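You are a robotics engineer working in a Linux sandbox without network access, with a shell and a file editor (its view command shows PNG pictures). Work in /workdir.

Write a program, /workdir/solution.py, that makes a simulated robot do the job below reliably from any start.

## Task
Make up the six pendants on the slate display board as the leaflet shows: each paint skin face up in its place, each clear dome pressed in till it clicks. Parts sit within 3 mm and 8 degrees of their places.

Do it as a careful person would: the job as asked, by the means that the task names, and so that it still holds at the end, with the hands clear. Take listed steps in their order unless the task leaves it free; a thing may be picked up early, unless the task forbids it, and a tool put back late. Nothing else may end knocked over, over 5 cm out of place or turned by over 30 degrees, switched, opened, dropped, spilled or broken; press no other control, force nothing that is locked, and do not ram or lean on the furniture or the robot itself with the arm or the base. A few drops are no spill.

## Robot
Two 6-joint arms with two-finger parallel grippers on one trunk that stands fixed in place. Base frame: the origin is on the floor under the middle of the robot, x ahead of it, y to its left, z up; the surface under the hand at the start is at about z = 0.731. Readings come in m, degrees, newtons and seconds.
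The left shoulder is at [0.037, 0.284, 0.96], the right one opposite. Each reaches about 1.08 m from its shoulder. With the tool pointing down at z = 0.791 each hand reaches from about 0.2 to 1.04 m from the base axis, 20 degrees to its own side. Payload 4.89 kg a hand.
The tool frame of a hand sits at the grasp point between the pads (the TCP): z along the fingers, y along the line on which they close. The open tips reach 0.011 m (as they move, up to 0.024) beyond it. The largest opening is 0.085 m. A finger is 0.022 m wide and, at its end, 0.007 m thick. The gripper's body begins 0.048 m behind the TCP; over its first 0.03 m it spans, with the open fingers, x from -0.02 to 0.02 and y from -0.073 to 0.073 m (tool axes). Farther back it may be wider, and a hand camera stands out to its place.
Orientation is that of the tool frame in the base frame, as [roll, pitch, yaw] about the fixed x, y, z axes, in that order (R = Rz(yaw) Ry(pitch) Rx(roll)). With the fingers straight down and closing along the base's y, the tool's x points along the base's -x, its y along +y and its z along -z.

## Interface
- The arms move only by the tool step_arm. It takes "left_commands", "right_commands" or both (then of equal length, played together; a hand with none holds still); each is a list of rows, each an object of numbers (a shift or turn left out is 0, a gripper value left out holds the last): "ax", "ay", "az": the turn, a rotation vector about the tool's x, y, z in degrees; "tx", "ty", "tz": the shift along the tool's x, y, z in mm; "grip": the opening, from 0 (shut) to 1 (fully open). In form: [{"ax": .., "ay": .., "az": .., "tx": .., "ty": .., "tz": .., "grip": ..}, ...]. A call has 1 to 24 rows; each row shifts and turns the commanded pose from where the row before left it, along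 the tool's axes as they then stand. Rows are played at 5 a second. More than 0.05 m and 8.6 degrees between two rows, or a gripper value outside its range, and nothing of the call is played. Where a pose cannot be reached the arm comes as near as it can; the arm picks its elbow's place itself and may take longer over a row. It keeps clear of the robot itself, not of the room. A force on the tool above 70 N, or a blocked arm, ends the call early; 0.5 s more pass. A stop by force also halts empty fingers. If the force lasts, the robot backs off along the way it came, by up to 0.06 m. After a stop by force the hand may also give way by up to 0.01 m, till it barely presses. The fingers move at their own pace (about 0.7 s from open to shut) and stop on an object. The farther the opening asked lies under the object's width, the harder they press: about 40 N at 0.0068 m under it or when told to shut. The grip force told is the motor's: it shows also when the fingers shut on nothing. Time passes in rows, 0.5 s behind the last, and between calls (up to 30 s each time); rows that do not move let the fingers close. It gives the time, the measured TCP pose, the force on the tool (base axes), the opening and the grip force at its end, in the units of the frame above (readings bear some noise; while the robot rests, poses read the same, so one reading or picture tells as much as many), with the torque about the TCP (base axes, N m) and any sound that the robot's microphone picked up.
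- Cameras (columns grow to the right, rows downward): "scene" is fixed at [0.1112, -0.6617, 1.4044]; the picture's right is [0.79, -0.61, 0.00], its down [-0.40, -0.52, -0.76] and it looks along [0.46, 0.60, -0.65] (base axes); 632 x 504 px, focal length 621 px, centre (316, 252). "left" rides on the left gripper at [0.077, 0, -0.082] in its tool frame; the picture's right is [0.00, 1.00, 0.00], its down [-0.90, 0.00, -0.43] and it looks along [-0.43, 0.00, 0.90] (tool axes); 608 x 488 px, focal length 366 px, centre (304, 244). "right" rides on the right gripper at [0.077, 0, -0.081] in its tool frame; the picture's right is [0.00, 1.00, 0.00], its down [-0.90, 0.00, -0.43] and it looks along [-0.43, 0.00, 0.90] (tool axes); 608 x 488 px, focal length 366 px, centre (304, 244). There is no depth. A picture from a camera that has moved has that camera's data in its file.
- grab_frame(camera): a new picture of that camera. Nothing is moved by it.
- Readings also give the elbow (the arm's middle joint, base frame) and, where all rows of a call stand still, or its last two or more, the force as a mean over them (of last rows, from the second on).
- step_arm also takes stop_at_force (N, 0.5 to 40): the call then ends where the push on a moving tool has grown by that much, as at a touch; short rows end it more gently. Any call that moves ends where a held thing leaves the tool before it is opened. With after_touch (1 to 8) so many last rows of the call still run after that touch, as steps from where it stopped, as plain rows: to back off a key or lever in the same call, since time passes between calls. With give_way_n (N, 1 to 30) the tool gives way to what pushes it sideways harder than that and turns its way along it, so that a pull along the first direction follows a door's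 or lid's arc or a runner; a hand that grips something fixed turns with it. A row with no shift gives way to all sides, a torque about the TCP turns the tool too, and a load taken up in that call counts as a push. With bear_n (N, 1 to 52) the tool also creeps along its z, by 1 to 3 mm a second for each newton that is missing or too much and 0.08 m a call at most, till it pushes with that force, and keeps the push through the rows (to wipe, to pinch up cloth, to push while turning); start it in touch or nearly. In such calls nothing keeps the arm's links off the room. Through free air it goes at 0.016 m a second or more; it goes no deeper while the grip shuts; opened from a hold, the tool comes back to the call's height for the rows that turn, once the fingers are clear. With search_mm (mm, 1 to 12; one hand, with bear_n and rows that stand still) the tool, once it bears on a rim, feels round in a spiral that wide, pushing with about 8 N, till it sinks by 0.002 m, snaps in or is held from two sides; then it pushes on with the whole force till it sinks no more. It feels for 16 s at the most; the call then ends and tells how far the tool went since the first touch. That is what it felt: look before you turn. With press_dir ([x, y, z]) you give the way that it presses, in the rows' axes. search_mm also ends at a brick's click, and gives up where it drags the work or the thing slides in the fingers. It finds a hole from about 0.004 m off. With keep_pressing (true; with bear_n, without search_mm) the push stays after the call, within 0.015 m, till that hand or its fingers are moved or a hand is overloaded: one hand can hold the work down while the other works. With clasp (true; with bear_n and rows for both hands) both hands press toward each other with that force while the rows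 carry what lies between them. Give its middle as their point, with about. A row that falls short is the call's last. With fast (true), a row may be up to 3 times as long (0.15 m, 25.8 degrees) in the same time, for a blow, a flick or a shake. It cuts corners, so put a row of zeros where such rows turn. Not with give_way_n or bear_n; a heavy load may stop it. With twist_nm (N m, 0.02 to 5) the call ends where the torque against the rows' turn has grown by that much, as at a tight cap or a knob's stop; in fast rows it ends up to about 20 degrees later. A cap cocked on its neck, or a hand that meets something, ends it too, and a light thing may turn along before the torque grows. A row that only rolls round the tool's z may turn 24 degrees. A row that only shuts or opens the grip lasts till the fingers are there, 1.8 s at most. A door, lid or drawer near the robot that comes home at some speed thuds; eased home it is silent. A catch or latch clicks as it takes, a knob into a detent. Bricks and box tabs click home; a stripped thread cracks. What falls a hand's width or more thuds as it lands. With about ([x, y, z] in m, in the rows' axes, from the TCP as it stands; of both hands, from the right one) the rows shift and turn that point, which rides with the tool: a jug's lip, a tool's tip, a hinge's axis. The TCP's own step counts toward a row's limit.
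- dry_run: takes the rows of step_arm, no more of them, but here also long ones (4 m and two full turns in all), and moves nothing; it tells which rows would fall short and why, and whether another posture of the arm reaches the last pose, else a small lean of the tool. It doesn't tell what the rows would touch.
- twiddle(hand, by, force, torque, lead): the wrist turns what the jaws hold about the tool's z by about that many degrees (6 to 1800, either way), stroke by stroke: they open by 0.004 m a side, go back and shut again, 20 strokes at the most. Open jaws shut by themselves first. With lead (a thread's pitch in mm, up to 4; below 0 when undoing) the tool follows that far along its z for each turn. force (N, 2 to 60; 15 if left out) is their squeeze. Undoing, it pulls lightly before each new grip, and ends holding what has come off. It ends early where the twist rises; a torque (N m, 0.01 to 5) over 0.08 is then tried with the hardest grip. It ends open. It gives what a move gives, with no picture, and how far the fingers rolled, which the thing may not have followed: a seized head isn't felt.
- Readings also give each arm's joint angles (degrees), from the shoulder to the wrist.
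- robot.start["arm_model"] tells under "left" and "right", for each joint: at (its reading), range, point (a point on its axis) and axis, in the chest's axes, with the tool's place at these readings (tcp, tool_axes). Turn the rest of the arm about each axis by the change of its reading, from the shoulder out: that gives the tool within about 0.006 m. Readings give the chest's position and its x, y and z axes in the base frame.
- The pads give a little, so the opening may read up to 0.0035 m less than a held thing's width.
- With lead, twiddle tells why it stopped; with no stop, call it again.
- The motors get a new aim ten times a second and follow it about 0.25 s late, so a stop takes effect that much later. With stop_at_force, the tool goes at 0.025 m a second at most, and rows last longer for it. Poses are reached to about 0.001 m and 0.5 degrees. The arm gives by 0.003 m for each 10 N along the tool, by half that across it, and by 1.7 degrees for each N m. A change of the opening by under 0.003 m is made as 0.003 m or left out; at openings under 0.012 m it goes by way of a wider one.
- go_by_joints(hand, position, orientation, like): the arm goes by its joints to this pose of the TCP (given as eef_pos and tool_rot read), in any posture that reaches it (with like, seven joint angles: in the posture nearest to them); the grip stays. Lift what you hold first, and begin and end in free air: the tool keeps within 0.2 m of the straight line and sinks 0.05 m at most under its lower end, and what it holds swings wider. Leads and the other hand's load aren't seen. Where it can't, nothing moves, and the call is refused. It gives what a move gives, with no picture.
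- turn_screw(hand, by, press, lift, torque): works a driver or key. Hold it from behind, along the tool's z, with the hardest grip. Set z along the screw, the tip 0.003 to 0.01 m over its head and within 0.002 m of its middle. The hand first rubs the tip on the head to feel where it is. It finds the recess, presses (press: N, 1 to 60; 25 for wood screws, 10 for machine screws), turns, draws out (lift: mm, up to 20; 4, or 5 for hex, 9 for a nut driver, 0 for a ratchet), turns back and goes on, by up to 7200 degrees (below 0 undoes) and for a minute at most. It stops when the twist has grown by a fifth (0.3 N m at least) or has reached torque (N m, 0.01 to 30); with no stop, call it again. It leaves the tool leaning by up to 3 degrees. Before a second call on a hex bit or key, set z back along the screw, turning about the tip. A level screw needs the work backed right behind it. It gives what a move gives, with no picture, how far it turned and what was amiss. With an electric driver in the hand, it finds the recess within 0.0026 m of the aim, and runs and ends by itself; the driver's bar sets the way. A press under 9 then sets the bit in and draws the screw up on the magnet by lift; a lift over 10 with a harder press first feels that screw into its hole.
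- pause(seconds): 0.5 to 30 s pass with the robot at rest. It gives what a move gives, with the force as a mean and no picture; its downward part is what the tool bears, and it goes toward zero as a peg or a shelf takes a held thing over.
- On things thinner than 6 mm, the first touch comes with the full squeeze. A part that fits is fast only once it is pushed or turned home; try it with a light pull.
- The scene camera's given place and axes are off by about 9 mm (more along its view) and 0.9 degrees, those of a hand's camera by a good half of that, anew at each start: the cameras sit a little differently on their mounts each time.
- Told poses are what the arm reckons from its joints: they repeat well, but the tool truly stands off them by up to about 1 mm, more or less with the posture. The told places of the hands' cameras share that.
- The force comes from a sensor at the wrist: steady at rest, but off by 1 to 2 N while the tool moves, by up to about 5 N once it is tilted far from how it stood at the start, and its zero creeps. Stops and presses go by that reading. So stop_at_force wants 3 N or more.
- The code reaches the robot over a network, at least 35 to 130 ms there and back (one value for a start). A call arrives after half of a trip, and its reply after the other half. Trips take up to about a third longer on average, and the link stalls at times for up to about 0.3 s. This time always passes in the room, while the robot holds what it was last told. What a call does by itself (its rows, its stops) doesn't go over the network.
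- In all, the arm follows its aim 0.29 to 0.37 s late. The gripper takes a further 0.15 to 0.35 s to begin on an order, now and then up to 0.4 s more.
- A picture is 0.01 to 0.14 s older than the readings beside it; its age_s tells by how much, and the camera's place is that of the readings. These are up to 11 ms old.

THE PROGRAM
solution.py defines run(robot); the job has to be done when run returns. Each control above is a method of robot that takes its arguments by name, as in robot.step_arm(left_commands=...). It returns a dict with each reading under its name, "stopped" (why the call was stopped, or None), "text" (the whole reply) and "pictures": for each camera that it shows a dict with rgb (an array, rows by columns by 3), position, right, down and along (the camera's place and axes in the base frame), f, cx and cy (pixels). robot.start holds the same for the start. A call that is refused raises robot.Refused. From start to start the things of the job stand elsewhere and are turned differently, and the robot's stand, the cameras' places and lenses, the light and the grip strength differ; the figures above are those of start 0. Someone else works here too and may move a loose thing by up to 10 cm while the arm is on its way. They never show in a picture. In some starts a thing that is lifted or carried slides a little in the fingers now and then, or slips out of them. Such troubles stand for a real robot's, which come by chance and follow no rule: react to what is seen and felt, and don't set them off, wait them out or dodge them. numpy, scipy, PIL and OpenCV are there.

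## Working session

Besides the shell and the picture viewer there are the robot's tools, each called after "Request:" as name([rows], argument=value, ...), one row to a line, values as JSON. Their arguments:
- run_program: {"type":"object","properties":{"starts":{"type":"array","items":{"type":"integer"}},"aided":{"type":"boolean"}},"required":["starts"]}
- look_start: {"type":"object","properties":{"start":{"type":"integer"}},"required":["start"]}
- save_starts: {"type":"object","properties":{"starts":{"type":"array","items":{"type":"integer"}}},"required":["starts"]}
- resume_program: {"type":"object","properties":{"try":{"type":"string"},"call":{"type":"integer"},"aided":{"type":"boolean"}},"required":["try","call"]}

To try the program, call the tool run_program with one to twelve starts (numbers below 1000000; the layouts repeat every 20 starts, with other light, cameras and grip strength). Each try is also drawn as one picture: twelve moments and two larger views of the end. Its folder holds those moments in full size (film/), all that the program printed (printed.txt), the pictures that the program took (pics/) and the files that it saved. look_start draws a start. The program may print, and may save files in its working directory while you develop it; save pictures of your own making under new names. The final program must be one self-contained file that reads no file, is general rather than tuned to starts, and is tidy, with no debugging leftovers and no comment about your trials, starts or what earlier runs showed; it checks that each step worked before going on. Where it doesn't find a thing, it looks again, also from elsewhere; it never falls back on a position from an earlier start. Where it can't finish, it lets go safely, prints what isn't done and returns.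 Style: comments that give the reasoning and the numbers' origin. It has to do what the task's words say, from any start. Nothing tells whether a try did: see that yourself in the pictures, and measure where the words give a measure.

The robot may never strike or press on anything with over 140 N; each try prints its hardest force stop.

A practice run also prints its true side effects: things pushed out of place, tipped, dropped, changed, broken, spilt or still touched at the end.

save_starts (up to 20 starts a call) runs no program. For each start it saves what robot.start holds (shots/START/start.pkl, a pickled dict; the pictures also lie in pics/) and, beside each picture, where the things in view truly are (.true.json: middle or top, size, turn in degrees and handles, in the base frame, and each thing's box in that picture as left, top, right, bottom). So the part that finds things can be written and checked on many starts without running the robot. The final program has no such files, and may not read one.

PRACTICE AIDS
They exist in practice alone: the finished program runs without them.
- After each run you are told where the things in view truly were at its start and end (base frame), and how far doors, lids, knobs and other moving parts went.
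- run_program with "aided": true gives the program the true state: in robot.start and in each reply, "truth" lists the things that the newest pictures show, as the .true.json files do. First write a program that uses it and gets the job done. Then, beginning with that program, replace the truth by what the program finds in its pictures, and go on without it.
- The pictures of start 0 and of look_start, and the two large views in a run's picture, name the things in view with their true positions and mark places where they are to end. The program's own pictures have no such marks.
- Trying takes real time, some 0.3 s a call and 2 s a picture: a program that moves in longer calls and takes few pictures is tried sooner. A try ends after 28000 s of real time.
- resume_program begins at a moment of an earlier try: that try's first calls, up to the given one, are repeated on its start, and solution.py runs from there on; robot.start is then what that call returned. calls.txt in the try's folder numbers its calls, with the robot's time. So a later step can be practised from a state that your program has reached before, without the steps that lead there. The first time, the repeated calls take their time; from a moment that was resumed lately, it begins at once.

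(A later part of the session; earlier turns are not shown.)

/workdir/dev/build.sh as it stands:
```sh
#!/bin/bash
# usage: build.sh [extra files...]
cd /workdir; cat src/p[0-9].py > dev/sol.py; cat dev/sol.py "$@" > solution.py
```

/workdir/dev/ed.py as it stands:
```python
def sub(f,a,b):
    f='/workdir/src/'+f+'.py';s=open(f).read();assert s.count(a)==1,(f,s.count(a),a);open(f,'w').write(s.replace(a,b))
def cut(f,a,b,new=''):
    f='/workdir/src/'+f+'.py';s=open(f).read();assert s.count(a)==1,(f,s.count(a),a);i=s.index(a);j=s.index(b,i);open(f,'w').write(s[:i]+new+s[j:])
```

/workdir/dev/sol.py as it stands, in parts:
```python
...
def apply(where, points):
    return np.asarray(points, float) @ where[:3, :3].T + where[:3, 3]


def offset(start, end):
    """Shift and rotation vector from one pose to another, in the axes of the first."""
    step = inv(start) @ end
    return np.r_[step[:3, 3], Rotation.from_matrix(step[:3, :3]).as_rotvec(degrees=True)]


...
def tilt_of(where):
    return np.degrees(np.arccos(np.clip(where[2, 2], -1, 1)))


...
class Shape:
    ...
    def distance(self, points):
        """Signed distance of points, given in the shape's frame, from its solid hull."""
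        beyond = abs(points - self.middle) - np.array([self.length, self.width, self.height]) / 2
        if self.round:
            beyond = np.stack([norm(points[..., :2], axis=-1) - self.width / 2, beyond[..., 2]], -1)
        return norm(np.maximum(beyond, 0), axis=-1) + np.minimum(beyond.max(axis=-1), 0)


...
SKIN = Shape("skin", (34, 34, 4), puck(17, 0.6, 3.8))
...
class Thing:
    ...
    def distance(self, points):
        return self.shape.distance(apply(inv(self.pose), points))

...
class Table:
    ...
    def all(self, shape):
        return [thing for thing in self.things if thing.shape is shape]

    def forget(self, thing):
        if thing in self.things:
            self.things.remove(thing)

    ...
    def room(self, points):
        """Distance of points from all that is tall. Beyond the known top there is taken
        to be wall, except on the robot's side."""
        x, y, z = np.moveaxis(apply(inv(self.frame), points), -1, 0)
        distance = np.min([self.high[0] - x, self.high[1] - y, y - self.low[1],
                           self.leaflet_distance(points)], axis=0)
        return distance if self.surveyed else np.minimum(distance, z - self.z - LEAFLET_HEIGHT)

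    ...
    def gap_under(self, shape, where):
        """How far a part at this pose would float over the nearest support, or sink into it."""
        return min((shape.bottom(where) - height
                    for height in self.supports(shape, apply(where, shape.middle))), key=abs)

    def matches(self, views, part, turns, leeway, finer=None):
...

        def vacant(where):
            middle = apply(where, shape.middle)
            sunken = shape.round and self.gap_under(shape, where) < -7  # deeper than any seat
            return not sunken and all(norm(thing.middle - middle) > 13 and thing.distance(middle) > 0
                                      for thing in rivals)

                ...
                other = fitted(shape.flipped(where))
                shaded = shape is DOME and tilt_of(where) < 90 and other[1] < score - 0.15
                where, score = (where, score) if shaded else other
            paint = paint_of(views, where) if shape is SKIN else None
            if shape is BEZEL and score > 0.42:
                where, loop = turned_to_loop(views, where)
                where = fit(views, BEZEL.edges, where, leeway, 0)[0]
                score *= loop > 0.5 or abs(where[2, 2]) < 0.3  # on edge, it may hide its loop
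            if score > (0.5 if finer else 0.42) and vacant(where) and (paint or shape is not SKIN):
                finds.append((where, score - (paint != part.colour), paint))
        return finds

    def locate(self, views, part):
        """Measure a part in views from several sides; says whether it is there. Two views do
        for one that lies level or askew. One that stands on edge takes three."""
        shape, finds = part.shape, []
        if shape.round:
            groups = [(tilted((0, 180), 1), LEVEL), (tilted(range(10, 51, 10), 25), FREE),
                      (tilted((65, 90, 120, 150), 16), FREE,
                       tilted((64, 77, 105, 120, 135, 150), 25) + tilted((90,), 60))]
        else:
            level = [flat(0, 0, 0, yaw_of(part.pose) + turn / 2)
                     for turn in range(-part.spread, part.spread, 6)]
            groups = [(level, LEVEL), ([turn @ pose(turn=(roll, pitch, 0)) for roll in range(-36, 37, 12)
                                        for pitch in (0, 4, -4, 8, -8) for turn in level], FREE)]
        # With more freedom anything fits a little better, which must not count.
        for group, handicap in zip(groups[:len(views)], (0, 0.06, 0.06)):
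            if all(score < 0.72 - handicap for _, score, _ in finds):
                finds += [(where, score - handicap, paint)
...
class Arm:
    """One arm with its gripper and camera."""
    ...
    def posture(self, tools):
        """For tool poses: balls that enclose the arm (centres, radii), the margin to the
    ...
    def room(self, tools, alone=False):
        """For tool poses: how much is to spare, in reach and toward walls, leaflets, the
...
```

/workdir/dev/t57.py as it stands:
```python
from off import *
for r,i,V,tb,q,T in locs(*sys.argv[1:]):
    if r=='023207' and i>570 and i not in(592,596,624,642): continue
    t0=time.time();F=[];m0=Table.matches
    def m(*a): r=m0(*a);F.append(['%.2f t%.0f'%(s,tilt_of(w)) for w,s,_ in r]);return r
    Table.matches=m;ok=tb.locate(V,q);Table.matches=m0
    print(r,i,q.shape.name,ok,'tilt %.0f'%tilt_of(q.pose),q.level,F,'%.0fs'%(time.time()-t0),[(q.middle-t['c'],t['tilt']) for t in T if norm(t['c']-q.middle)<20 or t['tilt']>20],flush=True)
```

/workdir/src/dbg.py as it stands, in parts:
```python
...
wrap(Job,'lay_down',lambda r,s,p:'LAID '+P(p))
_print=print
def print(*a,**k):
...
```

```bash
cd /workdir/dev; python - <<'E'
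from ed import *
sub('p3','''        def vacant(where):
            middle = apply(where, shape.middle)
            sunken = shape.round and self.gap_under(shape, where) < -7  # deeper than any seat
''','''        def vacant(where, depth=14):
            """Whether the part can be there: in no other's place, and sunk in by depth at most."""
            middle = apply(where, shape.middle)
            sunken = shape.round and self.gap_under(shape, where) < -depth
''')
sub('p3','''            if score > (0.5 if finer else 0.42) and vacant(where) and (paint or shape is not SKIN):
''','''            # Pockets are 4 deep; an empty one looks like the back of a part that lies deeper.
            possible = vacant(where, 9 if tilt_of(where) < 50 else 6.5) and (paint or shape is not SKIN)
            if possible and score > (0.5 if finer else 0.42):
''')
sub('p3','''        shape, finds = part.shape, []
        if shape.round:
            groups = [(tilted''','''        shape, finds = part.shape, []
        for twin in self.all(shape):  # what overlaps it is the same part, listed twice
            if part.level and twin is not part and not twin.seated and twin.distance(part.middle) < 0:
                self.forget(twin)
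        if shape.round:
            groups = [(tilted''')
sub('dbg',"_print=print","""_fo=Arm.follow
def fo(s,path,*a):
    try: return _fo(s,path,*a)
    except Trouble as e:
        if 'short' in str(e): log('SHORT',s.name,P(path[-1]),'got',P(s.pose),offset(path[-1],s.pose),ST['F'],'room %.0f reach %.0f'%(s.room(path).min(),s.posture(np.array(path))[2].min()),'/'.join(f.name for f in traceback.extract_stack()[-6:-1]))
        raise
Arm.follow=fo
_print=print""")
E
cd ..; dev/build.sh; cd dev; python t57.py 025 | cut -c1-170
```

```text
025203 37 strip False tilt 0 True [[], []] 10s []
025203 87 bezel True tilt 1 False [['0.76 t1']] 0s []
025203 151 dome True tilt 18 False [['0.48 t0'], ['0.59 t18']] 4s []
025205 48 bezel True tilt 0 True [['0.89 t0']] 1s [(array([ 0.1 , -0.66,  0.82]), 0)]
025206 56 bezel True tilt 6 False [['0.84 t6']] 0s [(array([ 0.17, -0.22, -0.96]), 6)]
025206 58 bezel True tilt 6 False [['0.77 t6']] 1s [(array([-0.17, -0.12, -0.4 ]), 6)]
025206 61 bezel True tilt 6 False [['0.80 t6']] 0s [(array([-0.12, -0.13, -0.08]), 6)]
025206 95 bezel True tilt 0 True [['0.89 t0']] 1s [(array([ 0.16, -0.06, -0.68]), 0)]
025206 138 skin True tilt 6 False [['0.65 t2', '0.46 t0'], ['0.73 t6']] 4s []
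025206 145 skin True tilt 6 False [['0.65 t3'], ['0.74 t6']] 4s []
025206 147 dome True tilt 21 False [['0.47 t0'], ['0.72 t21']] 4s [(array([0.17, 1.34, 1.28]), 20)]
025206 169 dome True tilt 0 True [['0.69 t1']] 0s [(array([-0.1 ,  0.11, -0.18]), 0)]
025208 47 bezel False tilt 0 True [[], []] 6s []
025208 109 skin True tilt 6 False [['0.63 t2', '0.44 t1'], ['0.69 t6']] 4s []
025208 132 dome True tilt 14 False [['0.44 t0'], ['0.59 t14']] 5s []
025208 157 dome True tilt 14 False [['0.60 t2'], ['0.69 t14']] 4s []
025209 63 bezel True tilt 0 False [['0.82 t0']] 1s []
025209 73 bezel True tilt 0 True [['0.80 t1']] 1s [(array([-0.27, -0.44,  0.61]), 0)]
025209 126 skin True tilt 0 True [['0.82 t1']] 1s [(array([-0.07,  0.64, -0.39]), 0)]
025212 42 bezel True tilt 0 False [['0.76 t0']] 0s []
025212 54 bezel True tilt 5 False [['0.73 t5']] 0s [(array([-0.32,  0.52, -1.38]), 6)]
025212 152 dome True tilt 0 True [['0.53 t1'], ['0.60 t7'], []] 43s [(array([-0.23, -0.09,  0.1 ]), 0)]
025214 42 bezel True tilt 5 False [['0.84 t5']] 0s [(array([-0.52, -0.03, -1.17]), 6)]
025214 44 bezel True tilt 5 False [['0.79 t5']] 1s [(array([-0.32,  0.05, -1.53]), 6)]
025214 47 bezel True tilt 5 False [['0.70 t5']] 1s [(array([-0.46,  0.  , -1.85]), 6)]
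025214 62 bezel False tilt 0 True [[], []] 7s []
025214 142 dome True tilt 17 False [['0.57 t4'], ['0.68 t17']] 4s []
025214 157 dome True tilt 14 False [['0.59 t1', '0.59 t2'], ['0.75 t14']] 5s []
025214 180 dome True tilt 16 False [['0.52 t1'], ['0.70 t16']] 4s [(array([-0.73, -0.34,  1.05]), 12)]
025216 33 strip True tilt 0 True [['0.92 t0', '0.66 t0', '0.62 t0']] 2s [(array([ 1.19, -0.42, -0.07]), 0)]
025216 66 bezel True tilt 0 False [['0.73 t0']] 0s []
025216 151 dome True tilt 0 True [['0.44 t1'], ['0.63 t8']] 4s []
025217 68 bezel False tilt 0 True [[], []] 7s []
025217 90 bezel True tilt 0 False [['0.86 t0']] 1s []
025217 190 dome True tilt 12 False [['0.47 t3'], ['0.58 t12', '0.56 t18']] 5s []
025218 49 bezel True tilt 0 False [['0.85 t0']] 0s []
025218 126 dome True tilt 17 False [['0.46 t2', '0.52 t2'], ['0.64 t17']] 5s []
025219 132 dome True tilt 17 False [['0.58 t1'], ['0.76 t17']] 4s []
```

```bash
cd /workdir; ls; wc -l src/*.py solution.py; cat dev/build.sh
```

```text
bak
dev
pics
runs
shots
solution.py
src
start0
    87 src/dbg.py
    25 src/dbg_survey.py
   225 src/p1.py
   267 src/p2.py
   436 src/p3.py
   331 src/p4.py
   638 src/p5.py
    23 src/x_drop.py
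    26 src/x_edge.py
    21 src/x_flip.py
    23 src/x_lean.py
    15 src/x_pairs.py
     7 src/x_probe.py
  1897 solution.py
  4021 total
#!/bin/bash
# usage: build.sh [extra files...]
cd /workdir; cat src/p[0-9].py > dev/sol.py; cat dev/sol.py "$@" > solution.py
```

```bash
cd /workdir; cat src/p1.py src/p2.py
```

```text
"""Make up the six pendants on the slate display board.

The hands map the table with their cameras, calibrate those on a thing of known
shape, and then follow the leaflet: strips, bezels, paint skins, domes. Each part
goes through one loop: find it, measure it, grip it, measure it in the fingers,
seat it by feel, and look whether it sits. What goes wrong on the way only sends
the part round that loop again.

Lengths are in mm, angles in degrees and forces in N. A pose is a 4 x 4 matrix,
in the base frame unless said otherwise.
"""
import copy
import itertools
import operator

import cv2
import numpy as np
from numpy.linalg import inv, norm
from scipy import ndimage
from scipy.spatial.transform import Rotation


# ------------------------------------------------------------------ geometry

def pose(at=(0, 0, 0), turn=(0, 0, 0)):
    """The pose with this origin and this rotation vector."""
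    matrix = np.eye(4)
    matrix[:3, :3] = cv2.Rodrigues(np.radians(np.asarray(turn, float)))[0]
    matrix[:3, 3] = at
    return matrix


def flat(x, y, z, yaw=0):
    return pose((x, y, z), (0, 0, yaw))


def raised(where, height):
    return pose((0, 0, height)) @ where


def apply(where, points):
    return np.asarray(points, float) @ where[:3, :3].T + where[:3, 3]


def offset(start, end):
    """Shift and rotation vector from one pose to another, in the axes of the first."""
    step = inv(start) @ end
    return np.r_[step[:3, 3], Rotation.from_matrix(step[:3, :3]).as_rotvec(degrees=True)]


def nudged(where, step):
    """The reverse of offset."""
    return where @ pose(step[:3], step[3:])


def apart(one, other):
    """Distance between two poses as seen from above."""
    return norm(one[:2, 3] - other[:2, 3])


def yaw_of(where):
    return np.degrees(np.arctan2(-where[0, 1], where[1, 1]))


def tilt_of(where):
    return np.degrees(np.arccos(np.clip(where[2, 2], -1, 1)))


def wrapped(angle):
    return (angle + 180) % 360 - 180


def unit(vectors):
    return vectors / (norm(vectors, axis=-1, keepdims=True) + 1e-12)


# -------------------------------------------------------------------- shapes
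# An edge is sampled as rows of point, tangent and facing; a sample can be seen
# from the side that it faces. A facing is given as (outward, upward).
# All sizes were measured on the kit, by fitting these edges to close pictures.

TOP, BOTTOM, OUTSIDE = (0, 1), (0, -1), (1, -0.15)
CORNERS = np.array([(-1, -1), (1, -1), (1, 1), (-1, 1)])
OVERHEAD = np.array([0, 0, 1000])


def line(start, end, z, facing=TOP):
    """Samples of a level straight edge, with its outside to the right."""
    start, end = np.array([*start, z], float), np.array([*end, z], float)
    count = max(3, int(norm(end - start) / 4))
    along = unit(end - start)
    points = start + np.outer((np.arange(count) + 0.5) / count, end - start)
    faces = [along[1] * facing[0], -along[0] * facing[0], facing[1]]
    return np.c_[points, np.tile([*along, *faces], (count, 1))]


def rectangle(length, width, z, facing=TOP, y=0):
    corners = CORNERS * (length / 2, width / 2) + (0, y)
    return np.vstack([line(corners[i - 1], corners[i], z, facing) for i in range(4)])


def circle(radius, z, facing=TOP, centre=(0, 0), arc=(0, 360), count=60):
    angle = np.radians(arc[0] + (arc[1] - arc[0]) * (np.arange(count) + 0.5) / count)
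    cos, sin, one = np.cos(angle), np.sin(angle), np.ones(count)
    return np.c_[centre[0] + radius * cos, centre[1] + radius * sin, z * one,
                 -sin, cos, 0 * one, facing[0] * cos, facing[0] * sin, facing[1] * one]


def flanks(radius, low, high, eye):
    """The straight sides of a cylinder's silhouette, which show unless it is seen end on."""
    aside = radius * unit(np.cross(eye, (0, 0, 1)))
    heights = np.arange(low + 1, high, 1.5) if abs(unit(eye)[2]) < 0.6 else []
    return np.reshape([(*(side * aside[:2]), z, 0, 0, 1, *eye) for side in (-1, 1) for z in heights],
                      (-1, 9))


def puck(radius, low, high, *details):
    """The edges of a short cylinder, as a function of the eye that they are seen from."""
    above = np.vstack([circle(radius, high), circle(radius, low, OUTSIDE), *details])
    below = np.vstack([circle(radius, low, BOTTOM), circle(radius, high, (1, 0.15))])
    return lambda eye: np.r_[above if eye[2] > high else below, flanks(radius, low, high, eye)]


def dome_edges(eye):
    """A dome is a cylinder, 8 high, under a flattened cap. Being clear, it shows little
    more than its silhouette and its foot, whose far side the glass draws in a little."""
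    sight = unit(eye - (0, 0, 6))
    across = unit(np.cross(sight, (1, 0.3, 0)))
    normals = circle(1, 0)[:, :2] @ [across, np.cross(sight, across)]
    normals, axes = normals[normals[:, 2] > 0], np.array([17.3, 17.3, 7])
    cap = np.c_[axes * unit(axes * normals) + (0, 0, 8), np.cross(sight, normals), sight + 0 * normals]
    facing = TOP if eye[2] > 0 else BOTTOM
    outer = np.degrees(np.arctan2(eye[1] * facing[1], eye[0] * facing[1]))
    return np.r_[cap, flanks(17.3, 0, 8, eye),
                 circle(17.3, 0, facing, arc=(outer - 90, outer + 90), count=30),
                 circle(16 if eye[2] > 0 else 17, 0, facing, arc=(outer + 110, outer + 250), count=16)]


def facing_edges(edges, where, eye):
    """Those samples of a thing's edges that face an eye."""
    eye = apply(inv(where), eye)
    edges = edges(eye) if callable(edges) else edges
    return edges[np.sum(edges[:, 6:] * (eye - edges[:, :3]), axis=1) > 0]


class Shape:
    """A kind of thing. Its origin lies in the middle of its foot. It is measured by its
    edges; the outline holds those on its top, by which it is picked out in a wide view."""

    def __init__(self, name, size, edges):
        self.name, self.edges = name, edges
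        self.length, self.width, self.height = size
        self.round = self.length == self.width
        self.middle = np.array([0, 0, self.height / 2])
        outline = edges(OVERHEAD) if callable(edges) else edges
        self.outline = outline[outline[:, 2] == self.height]
        if self.round:
            rim = circle(self.width / 2, 0, count=20)[:, :2]
        else:
            corners = CORNERS * size[:2] / 2
            rim = np.vstack([np.linspace(corners[i - 1], corners[i], 5, False) for i in range(4)])
        self.hull = np.array([(x, y, z) for x, y in rim for z in (0, self.height)])

    def flipped(self, where):
        return where @ pose(self.middle, (0, 180, 0)) @ pose(-self.middle)

    def bottom(self, where):
        """Height of the lowest point at a pose."""
        return apply(where, self.hull)[:, 2].min()

    def distance(self, points):
        """Signed distance of points, given in the shape's frame, from its solid hull."""
        beyond = abs(points - self.middle) - np.array([self.length, self.width, self.height]) / 2
        if self.round:
            beyond = np.stack([norm(points[..., :2], axis=-1) - self.width / 2, beyond[..., 2]], -1)
        return norm(np.maximum(beyond, 0), axis=-1) + np.minimum(beyond.max(axis=-1), 0)


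# Seats in the frame of what holds them. Slots and loops point along +y.
RECESSES = [flat(0, 40, 13), flat(0, -40, 13)]
POCKETS = [flat(x, -4, 10) for x in (-58, 0, 58)]
SKIN_SEAT, DOME_SEAT = flat(0, 0, 3.5), flat(0, 0, 7.3)

BOARD = Shape("board", (210, 170, 18), np.vstack(
    [rectangle(210, 170, 18), rectangle(210, 170, 0, OUTSIDE)]
    + [rectangle(177.2, 59.2, 18, y=y) for y in (40, -40)]))
STRIP = Shape("strip", (176, 58, 14), np.vstack(
    [line((-88, 29), (-88, -29), 14), line((-88, -29), (88, -29), 14), line((88, -29), (88, 29), 14)]
    + [line((min(88, x + 22), 29), (max(-88, x - 22), 29), 14) for x in (-87, -29, 29, 87)]
    + [circle(20.6, 14, centre=(x, -4), arc=(112, 428), count=30) for x in (-58, 0, 58)]
    + [line((x + side, 17), (x + side, 28), 14) for x in (-58, 0, 58) for side in (-6.25, 6.25)]))
LOOP = np.vstack([circle(radius, z, facing, (0, 24.4), arc, count)
                  for z, facing in ((4.3, TOP), (1, BOTTOM))
                  for radius, arc, count in ((5.3, (-20, 200), 12), (2.75, (0, 360), 10))])
WALL = puck(20, 2, 12, circle(18.45, 12))


def floor_edges(eye):
    """As much of the edge of a bezel's floor as shows through its mouth."""
    floor = circle(17.5, 3.5, (-1, 0))
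    in_mouth = floor[:, :2] + (eye[:2] - floor[:, :2]) * (12 - 3.5) / max(eye[2] - 3.5, 1)
    return floor[norm(in_mouth, axis=1) < 18.45]


def cup_edges(eye):
    """A bezel without its loop."""
    return np.r_[WALL(eye), floor_edges(eye)]


BEZEL = Shape("bezel", (40, 40, 12), lambda eye: np.r_[cup_edges(eye), LOOP])
SKIN = Shape("skin", (34, 34, 4), puck(17, 0.6, 3.8))
DOME = Shape("dome", (34.6, 34.6, 15), dome_edges)
REST = Shape("skin rest", (188, 124, 10),
             np.r_[rectangle(188, 124, 10), rectangle(188, 124, 0, OUTSIDE)])
MAT = Shape("mat", (199, 135, 6),
            np.r_[rectangle(199, 135, 6, (-1, 0)), rectangle(199, 135, 0, (1, 0))])
POST = Shape("post", (20, 20, 19), circle(10, 19))  # the skins lie on six of these
POSTS = [flat(x, y, 0) for x in (-62, 0, 62) for y in (-31, 31)]
LEAFLET_WIDTH, LEAFLET_DEPTH, LEAFLET_HEIGHT = 424, 165, 275  # a wedge that leans back by 30

# The leaflet's view from above, with the loops up: rows from the top, then from the left.
COLOURS = [("red", "yellow", "green"), ("blue", "purple", "pink")]
# Hue of each paint, and of the wooden rest, as the hand cameras show it.
HUES = {"red": 5, "yellow": 46, "green": 107, "blue": 225, "purple": 277, "pink": 347}
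WOOD_HUE = 32


# -------------------------------------------------------------------- vision

def tip_of(opening):
    """How far the tips stand beyond the TCP. They swing on links; fitted to touches."""
    return np.sqrt(57.5 ** 2 - (opening / 2 - 5.6) ** 2) - 33.3


def sample(image, pixels):
    """The image's values at an array of fractional (column, row) places."""
    grid = pixels.reshape(len(pixels), -1, 2).astype(np.float32)
    values = cv2.remap(image, grid, None, cv2.INTER_LINEAR)
    return values.reshape(pixels.shape[:-1] + image.shape[2:])


def greenness(logs):
    return logs[..., 1] - (logs[..., 0] + logs[..., 2]) / 2


class View:
    """One picture of a hand's camera."""

    DARK = 20  # grey levels added before the logarithm, so that grain in the dark stays small

    def __init__(self, picture, arm):
        self.arm, self.tool, self.rgb = arm, arm.pose, picture["rgb"]
        self.told = pose(np.array(picture["position"]) * 1000)
        axes = np.transpose([picture[axis] for axis in ("right", "down", "along")])
        self.told[:3, :3] = Rotation.from_matrix(axes).as_matrix()
        self.focus = picture["f"]
        self.centre = np.array([picture["cx"], picture["cy"]]) - 0.5
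        # In logarithms an edge is as strong in shadow as in light.
        self.levels = cv2.GaussianBlur(self.rgb.astype(np.float32), (0, 0), 0.7) + self.DARK
        self.logs = np.log(self.levels)
        self.grain = max(0.003, np.median(norm(np.diff(self.logs[::4], axis=1), axis=2)))
        self.clear = np.zeros(self.rgb.shape[:2], np.uint8)
        self.clear[4:-4, 4:-4] = 1
        # Boxes round each finger and its links; wider while the camera's place is unsure.
        half, tip, spare = arm.opening / 2, tip_of(arm.opening), 1 if arm.calibrated else 6
        for depth, across, along in ((11, (half, half + 9), (tip - 40, tip)),
                                     (8, (half + 5, half + 16), (tip - 42, tip - 8)),
                                     (15, (half + 3, half + 26), (-60, tip - 42))):
            for side in (-1, 1):
                box = itertools.product((-depth - spare, depth + spare),
                                        (side * (across[0] - spare), side * (across[1] + spare)),
                                        (along[0], along[1] + spare))
                self.blank(self.clear, apply(self.tool, list(box)))

    @property
    def camera(self):
        return self.told @ self.arm.mount_error

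    @property
    def eye(self):
        return self.camera[:3, 3]

    def project(self, points, camera=None):
        camera = self.camera if camera is None else camera
        local = (points - camera[:3, 3]) @ camera[:3, :3]
        return self.centre + self.focus * local[..., :2] / np.maximum(local[..., 2:], 5)

    def blank(self, mask, points):
        """Strike the convex hull of these points from a mask."""
        cv2.fillConvexPoly(mask, cv2.convexHull(np.int32(np.round(self.project(points)))), 0)

    def without(self, things, edges_only=False):
        """This view with things masked, for measuring what lies behind them; or with only
        their edges masked, so that those are not taken for another's."""
        other, mask = copy.copy(self), np.ones_like(self.clear)
        for thing in things:
            pieces = [thing.shape.hull]
            if edges_only:
                pieces = [edge[:3] + np.outer((-1, 1), edge[3:6])
                          for edge in facing_edges(thing.shape.edges, thing.pose, self.eye)]
            for piece in pieces:
                self.blank(mask, apply(thing.pose, piece))
        other.clear = self.clear & cv2.erode(mask, np.ones((5, 5) if edges_only else (7, 7), np.uint8))
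        return other

    def shows(self, points):
        return sample(self.clear, self.project(points)) > 0

    def slid(self, where, rise):
        """A pose moved along the line of sight, so that it shows at the same place."""
        sight = self.eye - where[:3, 3]
        return pose(sight * rise / sight[2]) @ where

    def colour(self, where, radius, z):
        """Median colour on a disc about a pose's axis: hue, saturation and logarithms."""
        points = apply(where, np.vstack([circle(radius * share, z, count=30)[:, :3]
                                         for share in (0.3, 0.6, 0.8, 1)]))
        shown = self.shows(points)
        logs = np.median(sample(self.logs, self.project(points[shown | ~shown.any()])), axis=0)
        rgb = np.maximum(np.exp(logs) - self.DARK, 1)
        hue, saturation, _ = cv2.cvtColor(rgb[None, None], cv2.COLOR_RGB2HSV)[0, 0]
        return hue, saturation, logs

    def streaks(self, where, z):
        """How far fine bright streaks stand out of the grain on a disc about a pose's axis."""
        disc = np.vstack([circle(radius, z, count=8 * radius)[:, :3] for radius in range(1, 13)])
        kernel = cv2.getStructuringElement(cv2.MORPH_ELLIPSE, (7, 7))
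        bright, dark = (sample(cv2.morphologyEx(self.logs.mean(axis=2), kind, kernel),
                               self.project(apply(where, disc)))
                        for kind in (cv2.MORPH_TOPHAT, cv2.MORPH_BLACKHAT))
        return np.percentile(bright, 97) - np.percentile(dark, 80)


class Trace:
    """Where a view shows the edges that are expected at a pose.

    slide lets the whole pattern shift by so many pixels first, which keeps
    single samples from settling on a parallel edge. window is how far, in
    pixels, each sample then looks for itself.
    """

    STEP = 0.5  # pixels between the samples across an edge

    def __init__(self, view, edges, where, window=0.7, slide=0):
        edges = facing_edges(edges, where, view.eye)
        points = apply(where, edges[:, :3])
        used = view.shows(points) if len(edges) else np.zeros(0, bool)
        self.view, self.points = view, edges[used, :3]
        self.share, self.score = used.sum() / max(1, len(edges)), 0.0
        self.usable = used.sum() >= 8
        if not self.usable:
            return
        pixels = view.project(points[used])
        along = unit(view.project(apply(where, self.points + 0.1 * edges[used, 3:6])) - pixels)
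        self.normals = along[:, ::-1] * (1, -1)
        reach = np.ceil(slide + 2 * window + 2)
        across = np.arange(-reach, reach + 0.1, self.STEP)
        patch = sample(view.levels, pixels[:, None, None]
                       + across[:, None, None] * self.normals[:, None, None]
                       + np.array([-1.5, 0, 1.5])[:, None] * along[:, None, None])
        patch /= patch.mean(axis=(1, 2), keepdims=True)
        profile = patch.mean(axis=2)
        slope = norm(profile[:, 2:] - profile[:, :-2], axis=2) + 1e-9
        sideways = norm(patch[:, 1:-1, 2] - patch[:, 1:-1, 0], axis=2) / 3
        across = across[1:-1]
        # An edge counts fully once it stands clear of the grain and runs the right way.
        merit = slope ** 2 / (slope ** 2 + view.grain ** 2 + 4 * sideways ** 2)
        rows, expected = np.arange(len(pixels)), np.zeros(len(pixels))
        if slide:
            ridge = merit * (slope / ndimage.maximum_filter1d(slope, 7, axis=1)) ** 2
            shifts = np.mgrid[-slide:slide + 1, -slide:slide + 1].reshape(2, -1).T
            moves = shifts[norm(shifts, axis=1) <= slide] @ self.normals.T
            cells = np.round((moves - across[0]) / self.STEP).astype(int)
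            expected = moves[np.argmax(ridge[rows, cells].sum(axis=1))]
        crest = np.zeros(slope.shape, bool)
        crest[:, 1:-1] = (slope[:, 1:-1] >= slope[:, :-2]) & (slope[:, 1:-1] > slope[:, 2:])
        liking = crest * merit * np.exp(-0.5 * ((across - expected[:, None]) / (1.5 * window)) ** 2)
        best = np.clip(np.argmax(liking, axis=1), 1, len(across) - 2)
        before, peak, after = (slope[rows, best + i] for i in (-1, 0, 1))
        vertex = (after - before) / np.maximum(2 * (2 * peak - before - after), 1e-9)
        found = across[best] + self.STEP * np.clip(vertex, -1, 1)
        self.targets = pixels + found[:, None] * self.normals
        self.weights = (crest * merit)[rows, best] * np.exp(-0.5 * ((found - expected) / window) ** 2)
        self.score = float(self.weights.mean())

    def misfit(self, where, camera=None):
        """Weighted distances from the edges. Errors along an edge are not independent,
        so that a view counts like 40 samples with 0.3 pixels of noise."""
        pixels = self.view.project(apply(where, self.points), camera)
        scale = np.sqrt(self.weights * min(1, 40 / len(pixels))) / 0.3
        return scale * np.sum((pixels - self.targets) * self.normals, axis=1)


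def improve(residuals, values):
    """One Gauss-Newton step."""
    now = residuals(values)
    slopes = np.transpose([(residuals(values + step) - now) / 0.01
                           for step in 0.01 * np.eye(len(values))])
    return values - np.linalg.lstsq(slopes, now, rcond=None)[0]


# How far a fit may stray from its guess: shifts and turns in the thing's own axes.
LYING = np.array([20, 20, 0.2, 0.3, 0.3, 20])
LEVEL = np.array([20, 20, 15, 0.5, 0.5, 20])
FREE = np.array([20, 20, 15, 15, 15, 20])
SCORE = operator.itemgetter(1)  # of what fit returns


def fit(views, edges, guess, leeway, slide=4):
    """The pose near a guess at which the edges lie on those of the views, and a
    score from 0 to 1: the share of them that the views bear out."""
    def placed(values):
        return guess @ pose(values[:3], (*values[3:5], 0)) @ flat(0, 0, 0, values[5])

    def sized(values):
        return placed(values) @ np.diag([1 + values[6] / 100] * 3 + [1])

    # Light and blur make things seem up to half a percent larger or smaller than they are.
    found, leeway = np.zeros(7), np.r_[leeway, 0.4]
    plan = facing_edges(edges, np.eye(4), OVERHEAD)
    if np.allclose(np.sum(plan[:, :2] * plan[:, 3:5], axis=1), 0):
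        leeway[5] = 0.01  # rings show no turn
    for window in (2, 1.5, 1.2, 1, 0.7, 0.7):
        traces = [Trace(view, edges, sized(found), window, slide) for view in views]
        traces, slide = [trace for trace in traces if trace.usable], 0
        if not traces:
            return guess, 0.0
        found = improve(lambda values: np.concatenate(
            [trace.misfit(sized(values)) for trace in traces] + [values / leeway]), found)
    return placed(found), np.prod([trace.score for trace in traces]) ** (1 / len(traces))


def edge_map(view, grid, cell):
    """The edges of a view, redrawn on a level grid of points. Their directions are given
    as doubled angles, so that it doesn't matter which side is the brighter."""
    pixels, height = view.project(grid), view.eye[2] - grid[0, 0, 2]
    # Beyond some 55 degrees from the vertical, things are too distorted to be matched.
    clear = sample(view.clear, pixels) * (norm(grid - view.eye, axis=2) < 1.75 * height)
    clear = cv2.erode(clear, np.ones((3, 3), np.uint8))
    blur = max(0.3, 0.5 * cell * view.focus / height)
    logs = sample(cv2.GaussianBlur(view.logs, (0, 0), blur), pixels)
    dx, dy = cv2.Scharr(logs, -1, 0, 1), cv2.Scharr(logs, -1, 1, 0)
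    energy = np.sum(dx * dx + dy * dy, axis=2)
    floor = 3 * np.percentile(energy[clear > 0], 40) + 1e-6 if clear.any() else 1
    doubled = np.dstack([np.sum(dx * dx - dy * dy, axis=2), np.sum(2 * dx * dy, axis=2)])
    return np.float32(doubled * (clear / (energy + floor))[..., None])


def edge_pattern(view, edges, where, pivot, half, cell):
    """How edges at a pose would show in an edge map through the pivot, half cells round it."""
    edges, sight = facing_edges(edges, where, view.eye), view.eye - apply(where, pivot)
    flatten = where[:3, :3].T @ np.r_[np.eye(2), [-sight[:2] / sight[2]]]
    cells = np.clip(np.round((edges[:, :3] - pivot) @ flatten / cell), -half, half).astype(int) + half
    tx, ty = unit(edges[:, 3:6] @ flatten).T
    pattern = np.zeros((2 * half + 1, 2 * half + 1, 2), np.float32)
    np.add.at(pattern, tuple(cells.T), np.c_[ty * ty - tx * tx, -2 * tx * ty] / max(1, len(edges)))
    return pattern


def search(views, edges, place, spread, heights, turns, cell):
    """Poses, the best first, at which edges agree with all views: within spread of a
    place, at any of these heights and turned in any of these ways."""
    points = facing_edges(edges, np.eye(4), OVERHEAD)[:, :3]
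    pivot = np.array([0, 0, points[:, 2].mean()])
    half, reach = int(1.1 * norm(points - pivot, axis=1).max() / cell) + 2, int(spread / cell)
    steps = cell * np.arange(-reach - half, reach + half + 1)
    grid = np.dstack(np.broadcast_arrays(place[0] + steps[:, None], place[1] + steps, pivot[2]))
    turns = [turn @ pose(-pivot) for turn in turns]
    middle = pose((*place[:2], np.mean(heights) + pivot[2]))
    patterns = [np.dstack([edge_pattern(view, edges, middle @ turn, pivot, half, cell)
                           for view in views]) for turn in turns]
    best, which = [], []
    for z in heights:
        seen = np.dstack([edge_map(view, grid + (0, 0, z), cell) for view in views]) / len(views)
        scores = np.array([cv2.matchTemplate(seen, pattern, cv2.TM_CCORR) for pattern in patterns])
        best.append(scores.max(axis=0))
        which.append(scores.argmax(axis=0))
    best = np.array(best)
    peaks = np.argwhere((best > 0.22) & (best == ndimage.maximum_filter(best, (5, 9, 9))))
    return [pose(grid[i + half, j + half] + (0, 0, heights[k])) @ turns[which[k][i, j]]
            for k, i, j in peaks[np.argsort(-best[tuple(peaks.T)])]]


def loop_score(views, where):
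    """How well the better view shows a bezel's loop; its wall may hide it from the other."""
    return max(Trace(view, LOOP, where, 0.8, 1).score for view in views)


def turned_to_loop(views, where):
    """A bezel's pose, turned about its axis to where the views show the loop, and how well."""
    turns = (where @ flat(0, 0, 0, yaw) for yaw in range(0, 360, 3))
    return max(((turned, loop_score(views, turned)) for turned in turns), key=SCORE)
```

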